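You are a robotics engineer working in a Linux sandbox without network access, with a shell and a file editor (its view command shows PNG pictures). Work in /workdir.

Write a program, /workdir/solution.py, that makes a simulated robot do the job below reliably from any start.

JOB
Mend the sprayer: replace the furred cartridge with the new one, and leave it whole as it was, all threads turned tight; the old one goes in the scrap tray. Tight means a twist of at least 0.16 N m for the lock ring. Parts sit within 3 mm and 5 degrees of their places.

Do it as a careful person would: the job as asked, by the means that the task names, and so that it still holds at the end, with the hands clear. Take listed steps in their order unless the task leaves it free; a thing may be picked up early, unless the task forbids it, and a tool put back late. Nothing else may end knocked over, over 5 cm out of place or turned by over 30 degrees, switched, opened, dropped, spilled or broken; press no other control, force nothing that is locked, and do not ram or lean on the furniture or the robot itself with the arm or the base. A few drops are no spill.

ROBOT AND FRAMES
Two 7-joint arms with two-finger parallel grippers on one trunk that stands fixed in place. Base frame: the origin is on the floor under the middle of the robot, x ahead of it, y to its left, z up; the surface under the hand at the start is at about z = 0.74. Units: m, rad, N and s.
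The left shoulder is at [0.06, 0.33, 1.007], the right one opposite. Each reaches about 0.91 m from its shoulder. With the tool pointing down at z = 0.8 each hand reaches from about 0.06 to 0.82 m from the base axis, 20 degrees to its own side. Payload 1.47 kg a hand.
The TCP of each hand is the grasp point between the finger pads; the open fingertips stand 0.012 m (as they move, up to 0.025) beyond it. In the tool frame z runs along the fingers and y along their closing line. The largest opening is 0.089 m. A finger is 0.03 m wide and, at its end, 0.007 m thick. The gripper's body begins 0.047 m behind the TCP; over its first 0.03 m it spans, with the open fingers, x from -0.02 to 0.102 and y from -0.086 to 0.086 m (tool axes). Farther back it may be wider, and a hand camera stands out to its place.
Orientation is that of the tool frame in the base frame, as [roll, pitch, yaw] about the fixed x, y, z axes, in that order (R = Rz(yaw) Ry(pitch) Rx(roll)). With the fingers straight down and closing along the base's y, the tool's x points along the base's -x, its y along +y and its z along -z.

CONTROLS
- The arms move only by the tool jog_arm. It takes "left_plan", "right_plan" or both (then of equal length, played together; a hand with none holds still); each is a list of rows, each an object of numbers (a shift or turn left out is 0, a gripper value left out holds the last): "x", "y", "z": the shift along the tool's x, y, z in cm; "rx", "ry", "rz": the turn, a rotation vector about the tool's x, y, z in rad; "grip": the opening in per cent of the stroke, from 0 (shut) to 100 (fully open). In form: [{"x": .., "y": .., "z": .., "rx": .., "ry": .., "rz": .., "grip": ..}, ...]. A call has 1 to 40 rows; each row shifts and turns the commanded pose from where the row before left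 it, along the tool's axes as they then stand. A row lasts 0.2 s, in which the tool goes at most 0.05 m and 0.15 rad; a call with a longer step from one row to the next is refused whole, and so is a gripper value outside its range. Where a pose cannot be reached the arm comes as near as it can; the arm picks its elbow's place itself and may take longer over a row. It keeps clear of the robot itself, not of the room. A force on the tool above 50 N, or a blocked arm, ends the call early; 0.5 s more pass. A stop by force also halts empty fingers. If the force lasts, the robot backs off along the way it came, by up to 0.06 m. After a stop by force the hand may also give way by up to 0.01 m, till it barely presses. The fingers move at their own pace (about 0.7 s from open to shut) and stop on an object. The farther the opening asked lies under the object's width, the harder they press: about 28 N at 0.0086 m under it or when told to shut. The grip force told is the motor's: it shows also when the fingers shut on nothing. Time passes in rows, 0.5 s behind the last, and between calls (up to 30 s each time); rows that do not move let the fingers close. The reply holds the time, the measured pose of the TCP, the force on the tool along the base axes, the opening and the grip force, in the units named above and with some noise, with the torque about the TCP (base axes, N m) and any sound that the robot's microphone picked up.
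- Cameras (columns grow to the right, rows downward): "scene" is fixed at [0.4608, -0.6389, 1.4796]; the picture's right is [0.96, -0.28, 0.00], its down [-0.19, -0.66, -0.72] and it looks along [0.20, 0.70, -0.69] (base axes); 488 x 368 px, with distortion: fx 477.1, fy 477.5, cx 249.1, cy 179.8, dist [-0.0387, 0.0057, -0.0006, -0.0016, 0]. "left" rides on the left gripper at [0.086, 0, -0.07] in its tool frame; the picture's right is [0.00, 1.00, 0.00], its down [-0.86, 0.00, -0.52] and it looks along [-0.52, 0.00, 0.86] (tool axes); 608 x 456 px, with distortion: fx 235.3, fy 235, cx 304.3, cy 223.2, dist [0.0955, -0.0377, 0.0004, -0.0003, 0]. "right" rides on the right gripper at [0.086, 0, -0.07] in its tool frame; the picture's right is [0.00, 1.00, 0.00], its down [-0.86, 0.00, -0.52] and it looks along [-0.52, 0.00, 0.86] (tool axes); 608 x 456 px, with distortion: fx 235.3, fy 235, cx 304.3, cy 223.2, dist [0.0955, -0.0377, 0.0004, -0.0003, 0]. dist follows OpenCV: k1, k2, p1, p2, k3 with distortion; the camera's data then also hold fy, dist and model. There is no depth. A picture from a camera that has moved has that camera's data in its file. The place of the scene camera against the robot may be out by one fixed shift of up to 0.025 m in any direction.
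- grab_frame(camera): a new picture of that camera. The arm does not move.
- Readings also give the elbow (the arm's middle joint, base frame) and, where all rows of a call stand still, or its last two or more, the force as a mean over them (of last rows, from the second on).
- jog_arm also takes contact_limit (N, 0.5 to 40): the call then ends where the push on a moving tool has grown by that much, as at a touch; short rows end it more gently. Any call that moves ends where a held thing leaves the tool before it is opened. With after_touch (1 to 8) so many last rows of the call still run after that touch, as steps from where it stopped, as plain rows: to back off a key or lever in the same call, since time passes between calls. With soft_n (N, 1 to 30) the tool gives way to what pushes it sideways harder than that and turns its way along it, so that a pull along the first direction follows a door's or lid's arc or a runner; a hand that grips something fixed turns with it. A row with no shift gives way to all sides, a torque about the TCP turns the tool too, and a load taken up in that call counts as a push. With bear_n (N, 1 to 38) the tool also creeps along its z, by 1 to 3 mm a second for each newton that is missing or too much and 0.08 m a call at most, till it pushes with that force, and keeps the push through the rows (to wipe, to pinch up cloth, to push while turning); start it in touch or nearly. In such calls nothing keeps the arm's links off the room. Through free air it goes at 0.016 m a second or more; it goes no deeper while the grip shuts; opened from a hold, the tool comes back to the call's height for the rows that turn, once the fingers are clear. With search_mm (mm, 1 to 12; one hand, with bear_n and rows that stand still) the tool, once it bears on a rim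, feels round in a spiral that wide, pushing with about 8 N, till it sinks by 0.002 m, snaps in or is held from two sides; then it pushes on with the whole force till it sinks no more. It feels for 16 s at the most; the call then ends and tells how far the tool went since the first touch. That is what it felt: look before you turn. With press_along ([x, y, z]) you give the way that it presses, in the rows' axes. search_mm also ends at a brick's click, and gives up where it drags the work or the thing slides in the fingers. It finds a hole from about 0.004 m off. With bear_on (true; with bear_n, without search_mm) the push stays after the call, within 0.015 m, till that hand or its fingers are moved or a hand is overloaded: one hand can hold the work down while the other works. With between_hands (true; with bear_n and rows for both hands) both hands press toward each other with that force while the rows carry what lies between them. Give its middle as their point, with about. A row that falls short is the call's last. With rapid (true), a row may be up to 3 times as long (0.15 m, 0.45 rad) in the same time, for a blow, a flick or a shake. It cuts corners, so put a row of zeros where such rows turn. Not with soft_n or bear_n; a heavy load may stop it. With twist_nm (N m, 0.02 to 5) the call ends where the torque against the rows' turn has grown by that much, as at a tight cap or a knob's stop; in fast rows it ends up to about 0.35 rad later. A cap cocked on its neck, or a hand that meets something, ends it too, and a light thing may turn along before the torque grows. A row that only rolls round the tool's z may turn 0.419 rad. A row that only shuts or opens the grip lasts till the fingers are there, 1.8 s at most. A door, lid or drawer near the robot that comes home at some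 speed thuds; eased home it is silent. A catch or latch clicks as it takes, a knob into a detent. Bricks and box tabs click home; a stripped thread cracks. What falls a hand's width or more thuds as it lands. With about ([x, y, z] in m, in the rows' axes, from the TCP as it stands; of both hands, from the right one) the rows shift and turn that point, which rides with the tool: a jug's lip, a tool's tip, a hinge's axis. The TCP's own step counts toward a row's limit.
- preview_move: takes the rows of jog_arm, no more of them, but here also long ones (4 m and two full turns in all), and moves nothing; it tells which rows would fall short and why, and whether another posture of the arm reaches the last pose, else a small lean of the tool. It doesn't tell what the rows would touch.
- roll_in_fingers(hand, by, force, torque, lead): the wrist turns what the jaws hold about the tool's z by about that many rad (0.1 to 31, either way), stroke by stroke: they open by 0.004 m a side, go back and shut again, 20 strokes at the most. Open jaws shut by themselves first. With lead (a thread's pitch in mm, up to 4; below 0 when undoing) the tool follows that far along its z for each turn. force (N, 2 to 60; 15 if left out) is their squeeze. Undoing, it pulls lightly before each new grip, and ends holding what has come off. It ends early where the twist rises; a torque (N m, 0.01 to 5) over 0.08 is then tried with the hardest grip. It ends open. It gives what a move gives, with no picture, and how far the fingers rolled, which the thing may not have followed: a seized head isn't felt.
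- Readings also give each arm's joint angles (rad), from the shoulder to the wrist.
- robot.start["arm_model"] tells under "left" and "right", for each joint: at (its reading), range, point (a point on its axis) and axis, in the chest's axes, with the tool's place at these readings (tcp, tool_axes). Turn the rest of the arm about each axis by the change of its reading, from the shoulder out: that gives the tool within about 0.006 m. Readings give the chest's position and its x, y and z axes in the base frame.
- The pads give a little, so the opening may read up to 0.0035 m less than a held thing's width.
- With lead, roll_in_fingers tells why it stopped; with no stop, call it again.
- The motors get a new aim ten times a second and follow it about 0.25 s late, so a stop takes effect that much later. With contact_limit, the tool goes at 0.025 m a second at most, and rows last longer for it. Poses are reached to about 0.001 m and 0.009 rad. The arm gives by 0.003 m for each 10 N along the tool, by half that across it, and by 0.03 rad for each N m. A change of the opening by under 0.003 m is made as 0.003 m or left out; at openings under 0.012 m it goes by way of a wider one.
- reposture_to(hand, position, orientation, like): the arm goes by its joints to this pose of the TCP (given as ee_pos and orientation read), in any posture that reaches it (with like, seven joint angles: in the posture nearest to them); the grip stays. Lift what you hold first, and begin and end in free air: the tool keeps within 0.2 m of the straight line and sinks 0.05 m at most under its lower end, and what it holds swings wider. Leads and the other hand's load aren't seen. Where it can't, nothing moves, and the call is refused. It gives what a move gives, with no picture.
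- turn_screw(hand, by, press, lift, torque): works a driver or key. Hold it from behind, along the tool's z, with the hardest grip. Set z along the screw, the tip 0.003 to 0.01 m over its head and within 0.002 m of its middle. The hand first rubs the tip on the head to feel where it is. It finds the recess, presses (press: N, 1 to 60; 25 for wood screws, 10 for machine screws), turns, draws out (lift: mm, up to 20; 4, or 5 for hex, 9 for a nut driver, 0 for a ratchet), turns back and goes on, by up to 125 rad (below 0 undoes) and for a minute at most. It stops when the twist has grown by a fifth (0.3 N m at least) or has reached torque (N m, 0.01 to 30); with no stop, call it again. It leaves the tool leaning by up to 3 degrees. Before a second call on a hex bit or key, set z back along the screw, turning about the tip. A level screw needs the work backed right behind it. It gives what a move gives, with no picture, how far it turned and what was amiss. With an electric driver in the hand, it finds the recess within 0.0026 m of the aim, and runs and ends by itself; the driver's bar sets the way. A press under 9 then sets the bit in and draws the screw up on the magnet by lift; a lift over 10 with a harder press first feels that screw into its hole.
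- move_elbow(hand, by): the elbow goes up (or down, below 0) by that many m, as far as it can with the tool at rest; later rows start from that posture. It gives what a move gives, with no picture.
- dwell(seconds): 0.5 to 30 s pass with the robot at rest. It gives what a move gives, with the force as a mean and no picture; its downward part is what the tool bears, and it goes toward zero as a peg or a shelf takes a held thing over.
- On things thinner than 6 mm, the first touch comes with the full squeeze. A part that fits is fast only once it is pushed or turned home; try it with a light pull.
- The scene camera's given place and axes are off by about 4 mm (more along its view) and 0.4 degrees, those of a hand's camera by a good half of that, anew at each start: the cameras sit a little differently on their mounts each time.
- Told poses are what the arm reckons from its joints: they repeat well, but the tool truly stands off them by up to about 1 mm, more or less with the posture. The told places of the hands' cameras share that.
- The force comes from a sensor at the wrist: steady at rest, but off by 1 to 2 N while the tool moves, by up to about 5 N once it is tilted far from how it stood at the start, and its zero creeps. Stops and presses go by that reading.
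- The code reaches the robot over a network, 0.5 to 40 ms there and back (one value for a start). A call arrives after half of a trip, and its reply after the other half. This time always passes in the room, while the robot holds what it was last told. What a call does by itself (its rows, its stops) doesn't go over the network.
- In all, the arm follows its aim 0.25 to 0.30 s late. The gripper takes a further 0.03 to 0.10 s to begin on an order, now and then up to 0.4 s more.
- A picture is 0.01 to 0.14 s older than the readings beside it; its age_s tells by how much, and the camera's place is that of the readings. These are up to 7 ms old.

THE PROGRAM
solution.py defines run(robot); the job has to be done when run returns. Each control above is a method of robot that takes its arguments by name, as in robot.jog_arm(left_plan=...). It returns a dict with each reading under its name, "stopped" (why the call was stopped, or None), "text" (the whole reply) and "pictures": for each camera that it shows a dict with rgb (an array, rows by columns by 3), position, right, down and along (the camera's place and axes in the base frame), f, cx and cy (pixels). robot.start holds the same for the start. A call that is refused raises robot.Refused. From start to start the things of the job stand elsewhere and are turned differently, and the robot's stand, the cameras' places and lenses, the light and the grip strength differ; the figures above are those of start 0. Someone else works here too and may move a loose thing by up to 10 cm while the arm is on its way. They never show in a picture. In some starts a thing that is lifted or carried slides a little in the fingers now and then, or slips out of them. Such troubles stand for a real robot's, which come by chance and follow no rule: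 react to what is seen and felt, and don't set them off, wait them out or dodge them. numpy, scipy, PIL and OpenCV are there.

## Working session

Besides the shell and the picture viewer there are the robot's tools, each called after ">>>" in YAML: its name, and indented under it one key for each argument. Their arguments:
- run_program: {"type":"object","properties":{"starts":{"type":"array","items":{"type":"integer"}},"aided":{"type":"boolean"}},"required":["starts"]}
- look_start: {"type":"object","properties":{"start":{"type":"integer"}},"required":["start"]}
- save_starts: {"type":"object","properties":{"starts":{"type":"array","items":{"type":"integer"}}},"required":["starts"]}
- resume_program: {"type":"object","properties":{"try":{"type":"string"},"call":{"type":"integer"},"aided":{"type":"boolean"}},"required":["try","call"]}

Start 0 reads:
t: 0.0
left_ee_pos: [0.4586, 0.2253, 1.026]
left_orientation: [-3.142, 0.0, -3.141]
left_contact_force: [0.0, 0.0, 0.0]
left_ft_torque: [0.0, 0.0, 0.0]
left_width: 0.0887
left_finger_force: 0.1
left_joint angles: [1.304, -0.387, -0.901, 2.096, -0.311, 1.307, -2.615]
left_elbow: [0.0781, 0.4192, 1.2909]
right_ee_pos: [0.3663, -0.1384, 1.0918]
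right_orientation: [3.141, 0.0, -3.14]
right_contact_force: [0.0, 0.0, 0.0]
right_ft_torque: [0.0, 0.0, 0.0]
right_width: 0.0887
right_finger_force: 0.0
right_joint angles: [1.031, -0.428, -0.367, 2.068, -0.15, 1.478, -2.433]
right_elbow: [0.0371, -0.4059, 1.2941]
chest position: [-0.0001, 0.0002, 1.007]
chest axes: [[1.0, 0.0004, 0.0], [-0.0004, 1.0, 0.0], [0.0, 0.0, 1.0]]
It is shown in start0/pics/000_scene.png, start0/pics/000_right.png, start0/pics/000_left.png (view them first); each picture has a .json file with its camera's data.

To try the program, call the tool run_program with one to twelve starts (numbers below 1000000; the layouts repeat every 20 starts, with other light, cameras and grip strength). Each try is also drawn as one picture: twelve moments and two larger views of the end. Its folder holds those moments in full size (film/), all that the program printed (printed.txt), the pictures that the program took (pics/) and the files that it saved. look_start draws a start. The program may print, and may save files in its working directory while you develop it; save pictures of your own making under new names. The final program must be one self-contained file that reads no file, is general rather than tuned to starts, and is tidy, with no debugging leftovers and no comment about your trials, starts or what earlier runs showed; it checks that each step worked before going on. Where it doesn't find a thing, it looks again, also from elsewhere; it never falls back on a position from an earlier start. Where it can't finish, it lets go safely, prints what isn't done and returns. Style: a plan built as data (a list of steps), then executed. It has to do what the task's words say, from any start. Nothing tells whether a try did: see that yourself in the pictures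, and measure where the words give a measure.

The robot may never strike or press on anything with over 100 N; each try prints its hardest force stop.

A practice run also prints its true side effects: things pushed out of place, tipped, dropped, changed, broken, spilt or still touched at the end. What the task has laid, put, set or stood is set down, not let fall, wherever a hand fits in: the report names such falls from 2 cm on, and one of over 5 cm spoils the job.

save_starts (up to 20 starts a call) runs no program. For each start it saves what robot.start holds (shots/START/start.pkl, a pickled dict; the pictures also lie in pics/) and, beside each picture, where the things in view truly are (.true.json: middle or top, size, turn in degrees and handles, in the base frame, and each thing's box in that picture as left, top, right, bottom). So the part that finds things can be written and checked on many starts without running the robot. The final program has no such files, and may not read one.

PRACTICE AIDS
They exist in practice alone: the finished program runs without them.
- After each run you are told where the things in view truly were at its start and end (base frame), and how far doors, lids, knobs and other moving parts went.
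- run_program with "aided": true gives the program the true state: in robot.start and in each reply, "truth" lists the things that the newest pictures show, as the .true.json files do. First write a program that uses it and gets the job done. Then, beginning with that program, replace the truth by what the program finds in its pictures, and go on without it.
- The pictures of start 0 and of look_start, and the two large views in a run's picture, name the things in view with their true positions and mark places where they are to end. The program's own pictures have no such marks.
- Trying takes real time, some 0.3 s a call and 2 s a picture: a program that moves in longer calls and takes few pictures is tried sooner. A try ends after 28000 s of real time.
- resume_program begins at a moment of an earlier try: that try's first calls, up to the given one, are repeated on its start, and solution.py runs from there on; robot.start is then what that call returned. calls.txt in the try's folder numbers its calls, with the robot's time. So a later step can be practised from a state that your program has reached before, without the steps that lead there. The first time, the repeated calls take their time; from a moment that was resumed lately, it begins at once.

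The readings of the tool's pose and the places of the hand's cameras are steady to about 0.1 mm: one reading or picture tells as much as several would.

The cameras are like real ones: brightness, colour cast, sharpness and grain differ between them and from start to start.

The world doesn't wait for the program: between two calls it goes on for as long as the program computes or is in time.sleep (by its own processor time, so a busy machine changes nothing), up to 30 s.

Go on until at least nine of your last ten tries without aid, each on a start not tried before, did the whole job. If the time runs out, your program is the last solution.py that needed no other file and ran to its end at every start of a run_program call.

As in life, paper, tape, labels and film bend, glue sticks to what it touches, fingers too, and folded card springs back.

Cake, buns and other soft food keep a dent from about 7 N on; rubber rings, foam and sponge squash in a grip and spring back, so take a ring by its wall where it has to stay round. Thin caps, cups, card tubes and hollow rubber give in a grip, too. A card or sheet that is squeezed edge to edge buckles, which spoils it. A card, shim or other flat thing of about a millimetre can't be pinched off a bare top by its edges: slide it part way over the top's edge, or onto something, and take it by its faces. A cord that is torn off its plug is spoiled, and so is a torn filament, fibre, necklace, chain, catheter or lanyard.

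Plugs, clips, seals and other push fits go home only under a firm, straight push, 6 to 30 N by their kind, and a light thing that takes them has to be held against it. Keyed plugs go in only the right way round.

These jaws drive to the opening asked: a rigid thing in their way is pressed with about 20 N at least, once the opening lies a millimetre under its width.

```bash
cd /workdir; ls -laR . | head -50; cat start0/pics/*.json; nproc; free -g; python3 -c "import cv2, numpy, scipy; print(cv2.__version__, numpy.__version__, scipy.__version__)"; pip list 2>/dev/null
```

```text
.:
total 16
drwxr-xr-x  4 agent agent 4096 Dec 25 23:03 .
drwxr-xr-x 22 root  root  4096 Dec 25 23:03 ..
drwxr-xr-x  2 agent agent 4096 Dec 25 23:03 pics
drwxr-xr-x  3 agent agent 4096 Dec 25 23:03 start0

./pics:
total 8
drwxr-xr-x 2 agent agent 4096 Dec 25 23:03 .
drwxr-xr-x 4 agent agent 4096 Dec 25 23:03 ..

./start0:
total 12
drwxr-xr-x 3 agent agent 4096 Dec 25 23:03 .
drwxr-xr-x 4 agent agent 4096 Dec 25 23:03 ..
drwxr-xr-x 2 agent agent 4096 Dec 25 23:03 pics

./start0/pics:
total 1004
drwxr-xr-x 2 agent agent   4096 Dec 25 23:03 .
drwxr-xr-x 3 agent agent   4096 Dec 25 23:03 ..
-rw-r--r-- 1 agent agent    275 Jan  1  1970 000_left.json
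-rw-r--r-- 1 agent agent 317575 Jan  1  1970 000_left.png
-rw-r--r-- 1 agent agent    274 Jan  1  1970 000_right.json
-rw-r--r-- 1 agent agent 403812 Jan  1  1970 000_right.png
-rw-r--r-- 1 agent agent    275 Jan  1  1970 000_scene.json
-rw-r--r-- 1 agent agent 281302 Jan  1  1970 000_scene.png
{"position": [0.3734, 0.2259, 1.095], "right": [0.0013, 1.0, -0.0001], "down": [0.8557, -0.0011, 0.5175], "along": [0.5175, -0.0008, -0.8557], "f": 235.3, "cx": 304.3, "cy": 223.2, "fy": 235.0, "dist": [0.0955, -0.0377, 0.0004, -0.0003, 0], "model": "radial", "age_s": 0.037}{"position": [0.2806, -0.1385, 1.1621], "right": [0.001, 1.0, 0.0007], "down": [0.8559, -0.0012, 0.5171], "along": [0.5171, 0.0001, -0.8559], "f": 235.3, "cx": 304.3, "cy": 223.2, "fy": 235.0, "dist": [0.0955, -0.0377, 0.0004, -0.0003, 0], "model": "radial", "age_s": 0.037}{"position": [0.4608, -0.6389, 1.4796], "right": [0.9612, -0.2759, 0.0], "down": [-0.1901, -0.6623, -0.7248], "along": [0.2, 0.6966, -0.689], "f": 477.1, "cx": 249.1, "cy": 179.8, "fy": 477.5, "dist": [-0.0387, 0.0057, -0.0006, -0.0016, 0], "model": "radial", "age_s": 0.049}2
               total        used        free      shared  buff/cache   available
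Mem:               3           0           3           0           0           3
Swap:              0           0           0
4.12.0 2.3.5 1.16.1
```

View /workdir/start0/pics/000_scene.png

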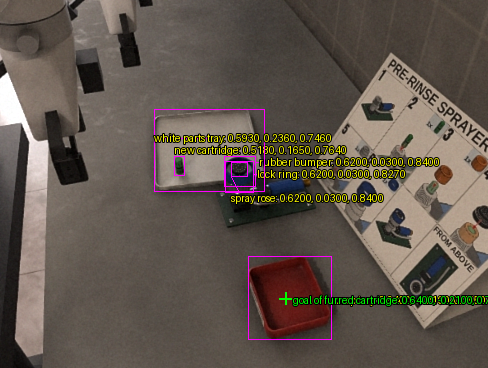

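View /workdir/start0/pics/000_right.png

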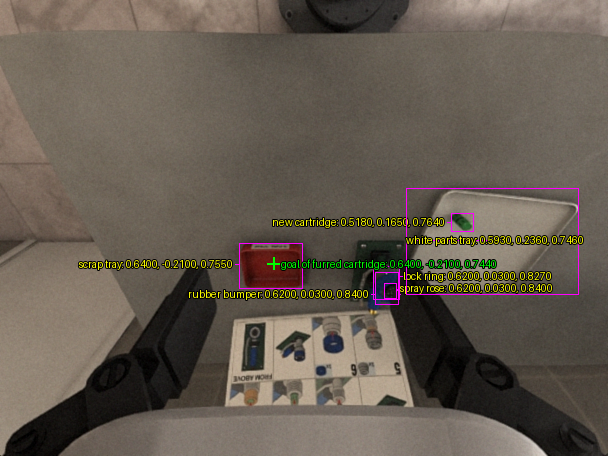

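View /workdir/start0/pics/000_left.png

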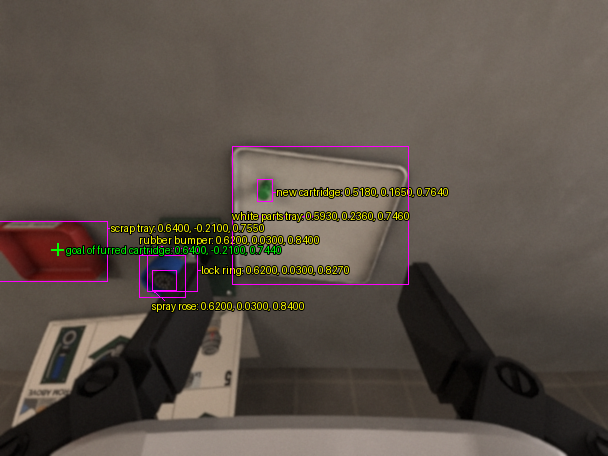

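>>> save_starts:
  starts: [0,1,2,3,4,5,6,7,8,9,10,11,12,13,14,15,16,17,18,19]

```text
shots/0: start.pkl, pics/000_scene.true.json, pics/000_right.true.json, pics/000_left.true.json
shots/1: start.pkl, pics/000_scene.true.json, pics/000_right.true.json, pics/000_left.true.json
shots/2: start.pkl, pics/000_scene.true.json, pics/000_right.true.json, pics/000_left.true.json
shots/3: start.pkl, pics/000_scene.true.json, pics/000_right.true.json, pics/000_left.true.json
shots/4: start.pkl, pics/000_scene.true.json, pics/000_right.true.json, pics/000_left.true.json
shots/5: start.pkl, pics/000_scene.true.json, pics/000_right.true.json, pics/000_left.true.json
shots/6: start.pkl, pics/000_scene.true.json, pics/000_right.true.json, pics/000_left.true.json
shots/7: start.pkl, pics/000_scene.true.json, pics/000_right.true.json, pics/000_left.true.json
shots/8: start.pkl, pics/000_scene.true.json, pics/000_right.true.json, pics/000_left.true.json
shots/9: start.pkl, pics/000_scene.true.json, pics/000_right.true.json, pics/000_left.true.json
shots/10: start.pkl, pics/000_scene.true.json, pics/000_right.true.json, pics/000_left.true.json
shots/11: start.pkl, pics/000_scene.true.json, pics/000_right.true.json, pics/000_left.true.json
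shots/12: start.pkl, pics/000_scene.true.json, pics/000_right.true.json, pics/000_left.true.json
shots/13: start.pkl, pics/000_scene.true.json, pics/000_right.true.json, pics/000_left.true.json
shots/14: start.pkl, pics/000_scene.true.json, pics/000_right.true.json, pics/000_left.true.json
shots/15: start.pkl, pics/000_scene.true.json, pics/000_right.true.json, pics/000_left.true.json
shots/16: start.pkl, pics/000_scene.true.json, pics/000_right.true.json, pics/000_left.true.json
shots/17: start.pkl, pics/000_scene.true.json, pics/000_right.true.json, pics/000_left.true.json
shots/18: start.pkl, pics/000_scene.true.json, pics/000_right.true.json, pics/000_left.true.json
shots/19: start.pkl, pics/000_scene.true.json, pics/000_right.true.json, pics/000_left.true.json
```

```bash
cd /workdir; ls -R shots/0; cat shots/0/pics/000_scene.true.json; echo; python3 -c "
import pickle
d=pickle.load(open('shots/0/start.pkl','rb'))
for k,v in d.items():
    if k=='pictures':
        for c,p in v.items(): print(c,{a:(b if a!='rgb' else b.shape) for a,b in p.items()})
    else: print(k,':',v)
"
python3 - <<'E'
import json
for s in range(20):
    seen={}
    for c in ['scene','left','right']:
        d=json.load(open(f'/workdir/shots/{s}/pics/000_{c}.true.json'))
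        for t in (d if isinstance(d,list) else d.get('things',d)):
            seen[t['name']]=t
    print(s)
    for n,t in seen.items(): print('   ',{k:v for k,v in t.items() if k!='box'})
E
```

```text
shots/0:
pics
start.pkl

shots/0/pics:
000_left.json
000_left.png
000_left.true.json
000_right.json
000_right.png
000_right.true.json
000_scene.json
000_scene.png
000_scene.true.json
{"time_s": 0.0, "things": [{"name": "new cartridge", "centre": [0.518, 0.165, 0.764], "size": [0.018, 0.018, 0.04], "yaw": -97.0, "tilt": 0, "foot_top_z": [0.744, 0.784], "box": [174, 156, 184, 175]}, {"name": "spray rose", "centre": [0.62, 0.03, 0.84], "size": [0.041, 0.041, 0.02], "yaw": -90.0, "tilt": 0, "foot_top_z": [0.83, 0.85], "box": [231, 162, 247, 176]}, {"name": "lock ring", "centre": [0.62, 0.03, 0.827], "size": [0.056, 0.056, 0.037], "yaw": -90.0, "tilt": 0, "foot_top_z": [0.808, 0.845], "box": [225, 161, 253, 192]}, {"name": "rubber bumper", "centre": [0.62, 0.03, 0.84], "size": [0.059, 0.059, 0.024], "yaw": -90.0, "tilt": 0, "foot_top_z": [0.828, 0.852], "box": [224, 156, 255, 186]}, {"name": "spray scrap", "top": [0.64, -0.21, 0.744], "size": [0.124, 0.104], "yaw": -90.0}, {"name": "white parts tray", "centre": [0.593, 0.236, 0.746], "size": [0.26, 0.24, 0.013], "yaw": -97.0, "tilt": 0, "foot_top_z": [0.74, 0.753], "box": [154, 109, 264, 191]}, {"name": "scrap tray", "centre": [0.64, -0.21, 0.755], "size": [0.13, 0.11, 0.03], "yaw": -90.0, "tilt": 0, "foot_top_z": [0.74, 0.77], "box": [248, 256, 331, 339]}]}
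stopped : None
text : t: 0.0
left_ee_pos: [0.4586, 0.2253, 1.026]
left_orientation: [-3.142, 0.0, -3.141]
left_contact_force: [0.0, 0.0, 0.0]
left_ft_torque: [0.0, 0.0, 0.0]
left_width: 0.0887
left_finger_force: 0.1
left_joint angles: [1.304, -0.387, -0.901, 2.096, -0.311, 1.307, -2.615]
left_elbow: [0.0781, 0.4192, 1.2909]
right_ee_pos: [0.3663, -0.1384, 1.0918]
right_orientation: [3.141, 0.0, -3.14]
right_contact_force: [0.0, 0.0, 0.0]
right_ft_torque: [0.0, 0.0, 0.0]
right_width: 0.0887
right_finger_force: 0.0
right_joint angles: [1.031, -0.428, -0.367, 2.068, -0.15, 1.478, -2.433]
right_elbow: [0.0371, -0.4059, 1.2941]
chest position: [-0.0001, 0.0002, 1.007]
chest axes: [[1.0, 0.0004, 0.0], [-0.0004, 1.0, 0.0], [0.0, 0.0, 1.0]]
t : 0.0
left_ee_pos : [0.4586, 0.2253, 1.026]
left_orientation : [-3.142, 0.0, -3.141]
left_contact_force : [0.0, 0.0, 0.0]
left_ft_torque : [0.0, 0.0, 0.0]
left_width : 0.0887
left_finger_force : 0.1
left_joint angles : [1.304, -0.387, -0.901, 2.096, -0.311, 1.307, -2.615]
left_elbow : [0.0781, 0.4192, 1.2909]
right_ee_pos : [0.3663, -0.1384, 1.0918]
right_orientation : [3.141, 0.0, -3.14]
right_contact_force : [0.0, 0.0, 0.0]
right_ft_torque : [0.0, 0.0, 0.0]
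right_width : 0.0887
right_finger_force : 0.0
right_joint angles : [1.031, -0.428, -0.367, 2.068, -0.15, 1.478, -2.433]
right_elbow : [0.0371, -0.4059, 1.2941]
chest position : [-0.0001, 0.0002, 1.007]
chest axes : [[1.0, 0.0004, 0.0], [-0.0004, 1.0, 0.0], [0.0, 0.0, 1.0]]
scene {'position': array([ 0.4608, -0.6389,  1.4796]), 'right': array([ 0.9612, -0.2759,  0.    ]), 'down': array([-0.1901, -0.6623, -0.7248]), 'along': array([ 0.2   ,  0.6966, -0.689 ]), 'f': 477.1, 'cx': 249.1, 'cy': 179.8, 'fy': 477.5, 'dist': array([-0.0387,  0.0057, -0.0006, -0.0016,  0.    ]), 'model': 'radial', 'age_s': 0.049, 'rgb': (368, 488, 3)}
right {'position': array([ 0.2806, -0.1385,  1.1621]), 'right': array([1.e-03, 1.e+00, 7.e-04]), 'down': array([ 0.8559, -0.0012,  0.5171]), 'along': array([ 5.171e-01,  1.000e-04, -8.559e-01]), 'f': 235.3, 'cx': 304.3, 'cy': 223.2, 'fy': 235.0, 'dist': array([ 0.0955, -0.0377,  0.0004, -0.0003,  0.    ]), 'model': 'radial', 'age_s': 0.037, 'rgb': (456, 608, 3)}
left {'position': array([0.3734, 0.2259, 1.095 ]), 'right': array([ 1.3e-03,  1.0e+00, -1.0e-04]), 'down': array([ 0.8557, -0.0011,  0.5175]), 'along': array([ 5.175e-01, -8.000e-04, -8.557e-01]), 'f': 235.3, 'cx': 304.3, 'cy': 223.2, 'fy': 235.0, 'dist': array([ 0.0955, -0.0377,  0.0004, -0.0003,  0.    ]), 'model': 'radial', 'age_s': 0.037, 'rgb': (456, 608, 3)}
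arm_model : {'left': {'at': [1.30446, -0.38781, -0.89972, 2.09544, -0.31154, 1.30743, -2.6152], 'range': [[-3.05433, 3.05433], [-2.02458, 2.05949], [-3.05433, 3.05433], [-0.05236, 3.15905], [-3.05433, 3.05433], [-1.65806, 3.10669], [-3.05433, 3.05433]], 'point': [[0.06, 0.33, 0.0], [0.06, 0.33, 0.0], [0.0308, 0.4369, 0.2712], [0.0785, 0.4186, 0.2836], [0.3929, 0.2634, 0.2657], [0.3929, 0.2634, 0.2657], [0.4587, 0.2252, 0.1687]], 'axis': [[0.0, 0.0, -1.0], [0.9648, 0.2632, 0.0], [0.0995, -0.3649, -0.9257], [0.4091, 0.8631, -0.2962], [-0.8349, 0.485, 0.2602], [0.5023, 0.8647, -0.0002], [-0.0001, 0.0003, 1.0]], 'slides': [False, False, False, False, False, False, False], 'tcp': [0.4587, 0.2251, 0.0189], 'tool_axes': [[-1.0, -0.0002, 0.0], [-0.0002, 1.0, -0.0003], [0.0001, -0.0003, -1.0]]}, 'right': {'at': [1.03079, -0.4283, -0.36722, 2.06752, -0.14992, 1.47794, -2.43386], 'range': [[-3.05433, 3.05433], [-2.02458, 2.05949], [-3.05433, 3.05433], [-0.05236, 3.15905], [-3.05433, 3.05433], [-1.65806, 3.10669], [-3.05433, 3.05433]], 'point': [[0.06, -0.33, 0.0], [0.06, -0.33, 0.0], [-0.0026, -0.4344, 0.2665], [0.0365, -0.4058, 0.2869], [0.3085, -0.1882, 0.3314], [0.3085, -0.1882, 0.3314], [0.3662, -0.1387, 0.2344]], 'axis': [[0.0, 0.0, 1.0], [-0.8577, 0.5141, 0.0], [-0.2135, -0.3562, 0.9097], [-0.6327, 0.7599, 0.1491], [0.7562, 0.6477, -0.0927], [-0.6505, 0.7595, 0.0004], [-0.0003, 0.0003, -1.0]], 'slides': [False, False, False, False, False, False, False], 'tcp': [0.3661, -0.1387, 0.0846], 'tool_axes': [[-1.0, -0.0005, 0.0003], [-0.0005, 1.0, 0.0003], [-0.0003, 0.0003, -1.0]]}}
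0
    {'name': 'new cartridge', 'centre': [0.518, 0.165, 0.764], 'size': [0.018, 0.018, 0.04], 'yaw': -97.0, 'tilt': 0, 'foot_top_z': [0.744, 0.784]}
    {'name': 'spray rose', 'centre': [0.62, 0.03, 0.84], 'size': [0.041, 0.041, 0.02], 'yaw': -90.0, 'tilt': 0, 'foot_top_z': [0.83, 0.85]}
    {'name': 'lock ring', 'centre': [0.62, 0.03, 0.827], 'size': [0.056, 0.056, 0.037], 'yaw': -90.0, 'tilt': 0, 'foot_top_z': [0.808, 0.845]}
    {'name': 'rubber bumper', 'centre': [0.62, 0.03, 0.84], 'size': [0.059, 0.059, 0.024], 'yaw': -90.0, 'tilt': 0, 'foot_top_z': [0.828, 0.852]}
    {'name': 'spray scrap', 'top': [0.64, -0.21, 0.744], 'size': [0.124, 0.104], 'yaw': -90.0}
    {'name': 'white parts tray', 'centre': [0.593, 0.236, 0.746], 'size': [0.26, 0.24, 0.013], 'yaw': -97.0, 'tilt': 0, 'foot_top_z': [0.74, 0.753]}
    {'name': 'scrap tray', 'centre': [0.64, -0.21, 0.755], 'size': [0.13, 0.11, 0.03], 'yaw': -90.0, 'tilt': 0, 'foot_top_z': [0.74, 0.77]}
1
    {'name': 'new cartridge', 'centre': [0.5, 0.196, 0.764], 'size': [0.018, 0.018, 0.04], 'yaw': -78.0, 'tilt': 0, 'foot_top_z': [0.744, 0.784]}
    {'name': 'spray rose', 'centre': [0.62, 0.03, 0.84], 'size': [0.041, 0.041, 0.02], 'yaw': -90.0, 'tilt': 0, 'foot_top_z': [0.83, 0.85]}
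    {'name': 'lock ring', 'centre': [0.62, 0.03, 0.827], 'size': [0.056, 0.056, 0.037], 'yaw': -90.0, 'tilt': 0, 'foot_top_z': [0.808, 0.845]}
    {'name': 'rubber bumper', 'centre': [0.62, 0.03, 0.84], 'size': [0.059, 0.059, 0.024], 'yaw': -90.0, 'tilt': 0, 'foot_top_z': [0.828, 0.852]}
    {'name': 'spray scrap', 'top': [0.64, -0.21, 0.744], 'size': [0.124, 0.104], 'yaw': -90.0}
    {'name': 'white parts tray', 'centre': [0.548, 0.287, 0.746], 'size': [0.26, 0.24, 0.013], 'yaw': -78.0, 'tilt': 0, 'foot_top_z': [0.74, 0.753]}
    {'name': 'scrap tray', 'centre': [0.64, -0.21, 0.755], 'size': [0.13, 0.11, 0.03], 'yaw': -90.0, 'tilt': 0, 'foot_top_z': [0.74, 0.77]}
2
    {'name': 'new cartridge', 'centre': [0.516, 0.374, 0.764], 'size': [0.018, 0.018, 0.04], 'yaw': -81.0, 'tilt': 0, 'foot_top_z': [0.744, 0.784]}
    {'name': 'spray rose', 'centre': [0.57, 0.18, 0.84], 'size': [0.041, 0.041, 0.02], 'yaw': -90.0, 'tilt': 0, 'foot_top_z': [0.83, 0.85]}
    {'name': 'lock ring', 'centre': [0.57, 0.18, 0.827], 'size': [0.056, 0.056, 0.037], 'yaw': -90.0, 'tilt': 0, 'foot_top_z': [0.808, 0.845]}
    {'name': 'rubber bumper', 'centre': [0.57, 0.18, 0.84], 'size': [0.059, 0.059, 0.024], 'yaw': -90.0, 'tilt': 0, 'foot_top_z': [0.828, 0.852]}
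    {'name': 'spray scrap', 'top': [0.59, -0.06, 0.744], 'size': [0.124, 0.104], 'yaw': -90.0}
    {'name': 'scrap tray', 'centre': [0.59, -0.06, 0.755], 'size': [0.13, 0.11, 0.03], 'yaw': -90.0, 'tilt': 0, 'foot_top_z': [0.74, 0.77]}
3
    {'name': 'new cartridge', 'centre': [0.52, 0.203, 0.764], 'size': [0.018, 0.018, 0.04], 'yaw': -84.0, 'tilt': 0, 'foot_top_z': [0.744, 0.784]}
    {'name': 'spray rose', 'centre': [0.62, 0.08, 0.84], 'size': [0.041, 0.041, 0.02], 'yaw': -90.0, 'tilt': 0, 'foot_top_z': [0.83, 0.85]}
    {'name': 'lock ring', 'centre': [0.62, 0.08, 0.827], 'size': [0.056, 0.056, 0.037], 'yaw': -90.0, 'tilt': 0, 'foot_top_z': [0.808, 0.845]}
    {'name': 'rubber bumper', 'centre': [0.62, 0.08, 0.84], 'size': [0.059, 0.059, 0.024], 'yaw': -90.0, 'tilt': 0, 'foot_top_z': [0.828, 0.852]}
    {'name': 'spray scrap', 'top': [0.64, -0.16, 0.744], 'size': [0.124, 0.104], 'yaw': -90.0}
    {'name': 'scrap tray', 'centre': [0.64, -0.16, 0.755], 'size': [0.13, 0.11, 0.03], 'yaw': -90.0, 'tilt': 0, 'foot_top_z': [0.74, 0.77]}
    {'name': 'white parts tray', 'centre': [0.577, 0.289, 0.746], 'size': [0.26, 0.24, 0.013], 'yaw': -84.0, 'tilt': 0, 'foot_top_z': [0.74, 0.753]}
4
    {'name': 'new cartridge', 'centre': [0.54, 0.255, 0.764], 'size': [0.018, 0.018, 0.04], 'yaw': -71.0, 'tilt': 0, 'foot_top_z': [0.744, 0.784]}
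    {'name': 'spray rose', 'centre': [0.57, 0.13, 0.84], 'size': [0.041, 0.041, 0.02], 'yaw': -90.0, 'tilt': 0, 'foot_top_z': [0.83, 0.85]}
    {'name': 'lock ring', 'centre': [0.57, 0.13, 0.827], 'size': [0.056, 0.056, 0.037], 'yaw': -90.0, 'tilt': 0, 'foot_top_z': [0.808, 0.845]}
    {'name': 'rubber bumper', 'centre': [0.57, 0.13, 0.84], 'size': [0.059, 0.059, 0.024], 'yaw': -90.0, 'tilt': 0, 'foot_top_z': [0.828, 0.852]}
    {'name': 'spray scrap', 'top': [0.59, -0.11, 0.744], 'size': [0.124, 0.104], 'yaw': -90.0}
    {'name': 'white parts tray', 'centre': [0.576, 0.352, 0.746], 'size': [0.26, 0.24, 0.013], 'yaw': -71.0, 'tilt': 0, 'foot_top_z': [0.74, 0.753]}
    {'name': 'scrap tray', 'centre': [0.59, -0.11, 0.755], 'size': [0.13, 0.11, 0.03], 'yaw': -90.0, 'tilt': 0, 'foot_top_z': [0.74, 0.77]}
5
    {'name': 'new cartridge', 'centre': [0.507, 0.114, 0.764], 'size': [0.018, 0.018, 0.04], 'yaw': -83.0, 'tilt': 0, 'foot_top_z': [0.744, 0.784]}
    {'name': 'spray rose', 'centre': [0.57, -0.02, 0.84], 'size': [0.041, 0.041, 0.02], 'yaw': -90.0, 'tilt': 0, 'foot_top_z': [0.83, 0.85]}
    {'name': 'lock ring', 'centre': [0.57, -0.02, 0.827], 'size': [0.056, 0.056, 0.037], 'yaw': -90.0, 'tilt': 0, 'foot_top_z': [0.808, 0.845]}
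    {'name': 'rubber bumper', 'centre': [0.57, -0.02, 0.84], 'size': [0.059, 0.059, 0.024], 'yaw': -90.0, 'tilt': 0, 'foot_top_z': [0.828, 0.852]}
    {'name': 'spray scrap', 'top': [0.59, -0.26, 0.744], 'size': [0.124, 0.104], 'yaw': -90.0}
    {'name': 'scrap tray', 'centre': [0.59, -0.26, 0.755], 'size': [0.13, 0.11, 0.03], 'yaw': -90.0, 'tilt': 0, 'foot_top_z': [0.74, 0.77]}
    {'name': 'white parts tray', 'centre': [0.562, 0.201, 0.746], 'size': [0.26, 0.24, 0.013], 'yaw': -83.0, 'tilt': 0, 'foot_top_z': [0.74, 0.753]}
6
    {'name': 'new cartridge', 'centre': [0.549, 0.204, 0.764], 'size': [0.018, 0.018, 0.04], 'yaw': -109.0, 'tilt': 0, 'foot_top_z': [0.744, 0.784]}
    {'name': 'spray rose', 'centre': [0.62, 0.03, 0.84], 'size': [0.041, 0.041, 0.02], 'yaw': -90.0, 'tilt': 0, 'foot_top_z': [0.83, 0.85]}
    {'name': 'lock ring', 'centre': [0.62, 0.03, 0.827], 'size': [0.056, 0.056, 0.037], 'yaw': -90.0, 'tilt': 0, 'foot_top_z': [0.808, 0.845]}
    {'name': 'rubber bumper', 'centre': [0.62, 0.03, 0.84], 'size': [0.059, 0.059, 0.024], 'yaw': -90.0, 'tilt': 0, 'foot_top_z': [0.828, 0.852]}
    {'name': 'spray scrap', 'top': [0.64, -0.21, 0.744], 'size': [0.124, 0.104], 'yaw': -90.0}
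    {'name': 'white parts tray', 'centre': [0.637, 0.258, 0.746], 'size': [0.26, 0.24, 0.013], 'yaw': -109.0, 'tilt': 0, 'foot_top_z': [0.74, 0.753]}
7
    {'name': 'new cartridge', 'centre': [0.613, 0.191, 0.764], 'size': [0.018, 0.018, 0.04], 'yaw': -114.0, 'tilt': 0, 'foot_top_z': [0.744, 0.784]}
    {'name': 'spray rose', 'centre': [0.67, -0.02, 0.84], 'size': [0.041, 0.041, 0.02], 'yaw': -90.0, 'tilt': 0, 'foot_top_z': [0.83, 0.85]}
    {'name': 'lock ring', 'centre': [0.67, -0.02, 0.827], 'size': [0.056, 0.056, 0.037], 'yaw': -90.0, 'tilt': 0, 'foot_top_z': [0.808, 0.845]}
    {'name': 'rubber bumper', 'centre': [0.67, -0.02, 0.84], 'size': [0.059, 0.059, 0.024], 'yaw': -90.0, 'tilt': 0, 'foot_top_z': [0.828, 0.852]}
    {'name': 'spray scrap', 'top': [0.69, -0.26, 0.744], 'size': [0.124, 0.104], 'yaw': -90.0}
    {'name': 'scrap tray', 'centre': [0.69, -0.26, 0.755], 'size': [0.13, 0.11, 0.03], 'yaw': -90.0, 'tilt': 0, 'foot_top_z': [0.74, 0.77]}
8
    {'name': 'new cartridge', 'centre': [0.417, 0.209, 0.764], 'size': [0.018, 0.018, 0.04], 'yaw': -110.0, 'tilt': 0, 'foot_top_z': [0.744, 0.784]}
    {'name': 'spray rose', 'centre': [0.57, 0.03, 0.84], 'size': [0.041, 0.041, 0.02], 'yaw': -90.0, 'tilt': 0, 'foot_top_z': [0.83, 0.85]}
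    {'name': 'lock ring', 'centre': [0.57, 0.03, 0.827], 'size': [0.056, 0.056, 0.037], 'yaw': -90.0, 'tilt': 0, 'foot_top_z': [0.808, 0.845]}
    {'name': 'rubber bumper', 'centre': [0.57, 0.03, 0.84], 'size': [0.059, 0.059, 0.024], 'yaw': -90.0, 'tilt': 0, 'foot_top_z': [0.828, 0.852]}
    {'name': 'spray scrap', 'top': [0.59, -0.21, 0.744], 'size': [0.124, 0.104], 'yaw': -90.0}
    {'name': 'white parts tray', 'centre': [0.505, 0.263, 0.746], 'size': [0.26, 0.24, 0.013], 'yaw': -110.0, 'tilt': 0, 'foot_top_z': [0.74, 0.753]}
    {'name': 'scrap tray', 'centre': [0.59, -0.21, 0.755], 'size': [0.13, 0.11, 0.03], 'yaw': -90.0, 'tilt': 0, 'foot_top_z': [0.74, 0.77]}
9
    {'name': 'new cartridge', 'centre': [0.545, 0.18, 0.764], 'size': [0.018, 0.018, 0.04], 'yaw': -90.0, 'tilt': 0, 'foot_top_z': [0.744, 0.784]}
    {'name': 'spray rose', 'centre': [0.57, -0.02, 0.84], 'size': [0.041, 0.041, 0.02], 'yaw': -90.0, 'tilt': 0, 'foot_top_z': [0.83, 0.85]}
    {'name': 'lock ring', 'centre': [0.57, -0.02, 0.827], 'size': [0.056, 0.056, 0.037], 'yaw': -90.0, 'tilt': 0, 'foot_top_z': [0.808, 0.845]}
    {'name': 'rubber bumper', 'centre': [0.57, -0.02, 0.84], 'size': [0.059, 0.059, 0.024], 'yaw': -90.0, 'tilt': 0, 'foot_top_z': [0.828, 0.852]}
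    {'name': 'spray scrap', 'top': [0.59, -0.26, 0.744], 'size': [0.124, 0.104], 'yaw': -90.0}
    {'name': 'scrap tray', 'centre': [0.59, -0.26, 0.755], 'size': [0.13, 0.11, 0.03], 'yaw': -90.0, 'tilt': 0, 'foot_top_z': [0.74, 0.77]}
    {'name': 'white parts tray', 'centre': [0.61, 0.26, 0.746], 'size': [0.26, 0.24, 0.013], 'yaw': -90.0, 'tilt': 0, 'foot_top_z': [0.74, 0.753]}
10
    {'name': 'new cartridge', 'centre': [0.577, 0.262, 0.764], 'size': [0.018, 0.018, 0.04], 'yaw': -83.0, 'tilt': 0, 'foot_top_z': [0.744, 0.784]}
    {'name': 'spray rose', 'centre': [0.57, 0.08, 0.84], 'size': [0.041, 0.041, 0.02], 'yaw': -90.0, 'tilt': 0, 'foot_top_z': [0.83, 0.85]}
    {'name': 'lock ring', 'centre': [0.57, 0.08, 0.827], 'size': [0.056, 0.056, 0.037], 'yaw': -90.0, 'tilt': 0, 'foot_top_z': [0.808, 0.845]}
    {'name': 'rubber bumper', 'centre': [0.57, 0.08, 0.84], 'size': [0.059, 0.059, 0.024], 'yaw': -90.0, 'tilt': 0, 'foot_top_z': [0.828, 0.852]}
    {'name': 'spray scrap', 'top': [0.59, -0.16, 0.744], 'size': [0.124, 0.104], 'yaw': -90.0}
    {'name': 'scrap tray', 'centre': [0.59, -0.16, 0.755], 'size': [0.13, 0.11, 0.03], 'yaw': -90.0, 'tilt': 0, 'foot_top_z': [0.74, 0.77]}
11
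    {'name': 'new cartridge', 'centre': [0.514, 0.161, 0.764], 'size': [0.018, 0.018, 0.04], 'yaw': -71.0, 'tilt': 0, 'foot_top_z': [0.744, 0.784]}
    {'name': 'spray rose', 'centre': [0.57, -0.02, 0.84], 'size': [0.041, 0.041, 0.02], 'yaw': -90.0, 'tilt': 0, 'foot_top_z': [0.83, 0.85]}
    {'name': 'lock ring', 'centre': [0.57, -0.02, 0.827], 'size': [0.056, 0.056, 0.037], 'yaw': -90.0, 'tilt': 0, 'foot_top_z': [0.808, 0.845]}
    {'name': 'rubber bumper', 'centre': [0.57, -0.02, 0.84], 'size': [0.059, 0.059, 0.024], 'yaw': -90.0, 'tilt': 0, 'foot_top_z': [0.828, 0.852]}
    {'name': 'spray scrap', 'top': [0.59, -0.26, 0.744], 'size': [0.124, 0.104], 'yaw': -90.0}
    {'name': 'scrap tray', 'centre': [0.59, -0.26, 0.755], 'size': [0.13, 0.11, 0.03], 'yaw': -90.0, 'tilt': 0, 'foot_top_z': [0.74, 0.77]}
    {'name': 'white parts tray', 'centre': [0.548, 0.258, 0.746], 'size': [0.26, 0.24, 0.013], 'yaw': -71.0, 'tilt': 0, 'foot_top_z': [0.74, 0.753]}
12
    {'name': 'new cartridge', 'centre': [0.52, 0.26, 0.764], 'size': [0.018, 0.018, 0.04], 'yaw': -82.0, 'tilt': 0, 'foot_top_z': [0.744, 0.784]}
    {'name': 'spray rose', 'centre': [0.62, 0.08, 0.84], 'size': [0.041, 0.041, 0.02], 'yaw': -90.0, 'tilt': 0, 'foot_top_z': [0.83, 0.85]}
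    {'name': 'lock ring', 'centre': [0.62, 0.08, 0.827], 'size': [0.056, 0.056, 0.037], 'yaw': -90.0, 'tilt': 0, 'foot_top_z': [0.808, 0.845]}
    {'name': 'rubber bumper', 'centre': [0.62, 0.08, 0.84], 'size': [0.059, 0.059, 0.024], 'yaw': -90.0, 'tilt': 0, 'foot_top_z': [0.828, 0.852]}
    {'name': 'spray scrap', 'top': [0.64, -0.16, 0.744], 'size': [0.124, 0.104], 'yaw': -90.0}
    {'name': 'white parts tray', 'centre': [0.573, 0.349, 0.746], 'size': [0.26, 0.24, 0.013], 'yaw': -82.0, 'tilt': 0, 'foot_top_z': [0.74, 0.753]}
    {'name': 'scrap tray', 'centre': [0.64, -0.16, 0.755], 'size': [0.13, 0.11, 0.03], 'yaw': -90.0, 'tilt': 0, 'foot_top_z': [0.74, 0.77]}
13
    {'name': 'new cartridge', 'centre': [0.514, 0.242, 0.764], 'size': [0.018, 0.018, 0.04], 'yaw': -112.0, 'tilt': 0, 'foot_top_z': [0.744, 0.784]}
    {'name': 'spray rose', 'centre': [0.62, 0.03, 0.84], 'size': [0.041, 0.041, 0.02], 'yaw': -90.0, 'tilt': 0, 'foot_top_z': [0.83, 0.85]}
    {'name': 'lock ring', 'centre': [0.62, 0.03, 0.827], 'size': [0.056, 0.056, 0.037], 'yaw': -90.0, 'tilt': 0, 'foot_top_z': [0.808, 0.845]}
    {'name': 'rubber bumper', 'centre': [0.62, 0.03, 0.84], 'size': [0.059, 0.059, 0.024], 'yaw': -90.0, 'tilt': 0, 'foot_top_z': [0.828, 0.852]}
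    {'name': 'spray scrap', 'top': [0.64, -0.21, 0.744], 'size': [0.124, 0.104], 'yaw': -90.0}
    {'name': 'scrap tray', 'centre': [0.64, -0.21, 0.755], 'size': [0.13, 0.11, 0.03], 'yaw': -90.0, 'tilt': 0, 'foot_top_z': [0.74, 0.77]}
    {'name': 'white parts tray', 'centre': [0.605, 0.291, 0.746], 'size': [0.26, 0.24, 0.013], 'yaw': -112.0, 'tilt': 0, 'foot_top_z': [0.74, 0.753]}
14
    {'name': 'new cartridge', 'centre': [0.479, 0.184, 0.764], 'size': [0.018, 0.018, 0.04], 'yaw': -92.0, 'tilt': 0, 'foot_top_z': [0.744, 0.784]}
    {'name': 'spray rose', 'centre': [0.62, 0.03, 0.84], 'size': [0.041, 0.041, 0.02], 'yaw': -90.0, 'tilt': 0, 'foot_top_z': [0.83, 0.85]}
    {'name': 'lock ring', 'centre': [0.62, 0.03, 0.827], 'size': [0.056, 0.056, 0.037], 'yaw': -90.0, 'tilt': 0, 'foot_top_z': [0.808, 0.845]}
    {'name': 'rubber bumper', 'centre': [0.62, 0.03, 0.84], 'size': [0.059, 0.059, 0.024], 'yaw': -90.0, 'tilt': 0, 'foot_top_z': [0.828, 0.852]}
    {'name': 'spray scrap', 'top': [0.64, -0.21, 0.744], 'size': [0.124, 0.104], 'yaw': -90.0}
    {'name': 'scrap tray', 'centre': [0.64, -0.21, 0.755], 'size': [0.13, 0.11, 0.03], 'yaw': -90.0, 'tilt': 0, 'foot_top_z': [0.74, 0.77]}
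    {'name': 'white parts tray', 'centre': [0.548, 0.262, 0.746], 'size': [0.26, 0.24, 0.013], 'yaw': -92.0, 'tilt': 0, 'foot_top_z': [0.74, 0.753]}
15
    {'name': 'new cartridge', 'centre': [0.445, 0.202, 0.764], 'size': [0.018, 0.018, 0.04], 'yaw': -103.0, 'tilt': 0, 'foot_top_z': [0.744, 0.784]}
    {'name': 'spray rose', 'centre': [0.57, 0.03, 0.84], 'size': [0.041, 0.041, 0.02], 'yaw': -90.0, 'tilt': 0, 'foot_top_z': [0.83, 0.85]}
    {'name': 'lock ring', 'centre': [0.57, 0.03, 0.827], 'size': [0.056, 0.056, 0.037], 'yaw': -90.0, 'tilt': 0, 'foot_top_z': [0.808, 0.845]}
    {'name': 'rubber bumper', 'centre': [0.57, 0.03, 0.84], 'size': [0.059, 0.059, 0.024], 'yaw': -90.0, 'tilt': 0, 'foot_top_z': [0.828, 0.852]}
    {'name': 'spray scrap', 'top': [0.59, -0.21, 0.744], 'size': [0.124, 0.104], 'yaw': -90.0}
    {'name': 'scrap tray', 'centre': [0.59, -0.21, 0.755], 'size': [0.13, 0.11, 0.03], 'yaw': -90.0, 'tilt': 0, 'foot_top_z': [0.74, 0.77]}
    {'name': 'white parts tray', 'centre': [0.526, 0.266, 0.746], 'size': [0.26, 0.24, 0.013], 'yaw': -103.0, 'tilt': 0, 'foot_top_z': [0.74, 0.753]}
16
    {'name': 'new cartridge', 'centre': [0.539, 0.316, 0.764], 'size': [0.018, 0.018, 0.04], 'yaw': -100.0, 'tilt': 0, 'foot_top_z': [0.744, 0.784]}
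    {'name': 'spray rose', 'centre': [0.57, 0.13, 0.84], 'size': [0.041, 0.041, 0.02], 'yaw': -90.0, 'tilt': 0, 'foot_top_z': [0.83, 0.85]}
    {'name': 'lock ring', 'centre': [0.57, 0.13, 0.827], 'size': [0.056, 0.056, 0.037], 'yaw': -90.0, 'tilt': 0, 'foot_top_z': [0.808, 0.845]}
    {'name': 'rubber bumper', 'centre': [0.57, 0.13, 0.84], 'size': [0.059, 0.059, 0.024], 'yaw': -90.0, 'tilt': 0, 'foot_top_z': [0.828, 0.852]}
    {'name': 'spray scrap', 'top': [0.59, -0.11, 0.744], 'size': [0.124, 0.104], 'yaw': -90.0}
    {'name': 'white parts tray', 'centre': [0.617, 0.383, 0.746], 'size': [0.26, 0.24, 0.013], 'yaw': -100.0, 'tilt': 0, 'foot_top_z': [0.74, 0.753]}
    {'name': 'scrap tray', 'centre': [0.59, -0.11, 0.755], 'size': [0.13, 0.11, 0.03], 'yaw': -90.0, 'tilt': 0, 'foot_top_z': [0.74, 0.77]}
17
    {'name': 'new cartridge', 'centre': [0.624, 0.247, 0.764], 'size': [0.018, 0.018, 0.04], 'yaw': -100.0, 'tilt': 0, 'foot_top_z': [0.744, 0.784]}
    {'name': 'spray rose', 'centre': [0.67, 0.08, 0.84], 'size': [0.041, 0.041, 0.02], 'yaw': -90.0, 'tilt': 0, 'foot_top_z': [0.83, 0.85]}
    {'name': 'lock ring', 'centre': [0.67, 0.08, 0.827], 'size': [0.056, 0.056, 0.037], 'yaw': -90.0, 'tilt': 0, 'foot_top_z': [0.808, 0.845]}
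    {'name': 'rubber bumper', 'centre': [0.67, 0.08, 0.84], 'size': [0.059, 0.059, 0.024], 'yaw': -90.0, 'tilt': 0, 'foot_top_z': [0.828, 0.852]}
    {'name': 'spray scrap', 'top': [0.69, -0.16, 0.744], 'size': [0.124, 0.104], 'yaw': -90.0}
    {'name': 'scrap tray', 'centre': [0.69, -0.16, 0.755], 'size': [0.13, 0.11, 0.03], 'yaw': -90.0, 'tilt': 0, 'foot_top_z': [0.74, 0.77]}
    {'name': 'white parts tray', 'centre': [0.701, 0.314, 0.746], 'size': [0.26, 0.24, 0.013], 'yaw': -100.0, 'tilt': 0, 'foot_top_z': [0.74, 0.753]}
18
    {'name': 'new cartridge', 'centre': [0.432, 0.256, 0.764], 'size': [0.018, 0.018, 0.04], 'yaw': -110.0, 'tilt': 0, 'foot_top_z': [0.744, 0.784]}
    {'name': 'spray rose', 'centre': [0.57, 0.08, 0.84], 'size': [0.041, 0.041, 0.02], 'yaw': -90.0, 'tilt': 0, 'foot_top_z': [0.83, 0.85]}
    {'name': 'lock ring', 'centre': [0.57, 0.08, 0.827], 'size': [0.056, 0.056, 0.037], 'yaw': -90.0, 'tilt': 0, 'foot_top_z': [0.808, 0.845]}
    {'name': 'rubber bumper', 'centre': [0.57, 0.08, 0.84], 'size': [0.059, 0.059, 0.024], 'yaw': -90.0, 'tilt': 0, 'foot_top_z': [0.828, 0.852]}
    {'name': 'spray scrap', 'top': [0.59, -0.16, 0.744], 'size': [0.124, 0.104], 'yaw': -90.0}
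    {'name': 'white parts tray', 'centre': [0.52, 0.31, 0.746], 'size': [0.26, 0.24, 0.013], 'yaw': -110.0, 'tilt': 0, 'foot_top_z': [0.74, 0.753]}
    {'name': 'scrap tray', 'centre': [0.59, -0.16, 0.755], 'size': [0.13, 0.11, 0.03], 'yaw': -90.0, 'tilt': 0, 'foot_top_z': [0.74, 0.77]}
19
    {'name': 'new cartridge', 'centre': [0.471, 0.226, 0.764], 'size': [0.018, 0.018, 0.04], 'yaw': -79.0, 'tilt': 0, 'foot_top_z': [0.744, 0.784]}
    {'name': 'spray rose', 'centre': [0.57, 0.13, 0.84], 'size': [0.041, 0.041, 0.02], 'yaw': -90.0, 'tilt': 0, 'foot_top_z': [0.83, 0.85]}
    {'name': 'lock ring', 'centre': [0.57, 0.13, 0.827], 'size': [0.056, 0.056, 0.037], 'yaw': -90.0, 'tilt': 0, 'foot_top_z': [0.808, 0.845]}
    {'name': 'rubber bumper', 'centre': [0.57, 0.13, 0.84], 'size': [0.059, 0.059, 0.024], 'yaw': -90.0, 'tilt': 0, 'foot_top_z': [0.828, 0.852]}
    {'name': 'spray scrap', 'top': [0.59, -0.11, 0.744], 'size': [0.124, 0.104], 'yaw': -90.0}
    {'name': 'white parts tray', 'centre': [0.521, 0.317, 0.746], 'size': [0.26, 0.24, 0.013], 'yaw': -79.0, 'tilt': 0, 'foot_top_z': [0.74, 0.753]}
    {'name': 'scrap tray', 'centre': [0.59, -0.11, 0.755], 'size': [0.13, 0.11, 0.03], 'yaw': -90.0, 'tilt': 0, 'foot_top_z': [0.74, 0.77]}
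```

```bash
cd /workdir; python3 - <<'E'
from PIL import Image
ims=[Image.open(f'shots/{s}/pics/000_scene.png') for s in range(20)]
for k in range(2):
    W=Image.new('RGB',(488*4,368*3))
    for i,im in enumerate(ims[k*10:k*10+10]): W.paste(im,(488*(i%4),368*(i//4)))
    W.save(f'pics/m{k}.png')
im=ims[0].crop((300,40,488,340)).resize((188*4,300*4),Image.LANCZOS); im.save('pics/c.png')
E
```

```text
(no output)
```

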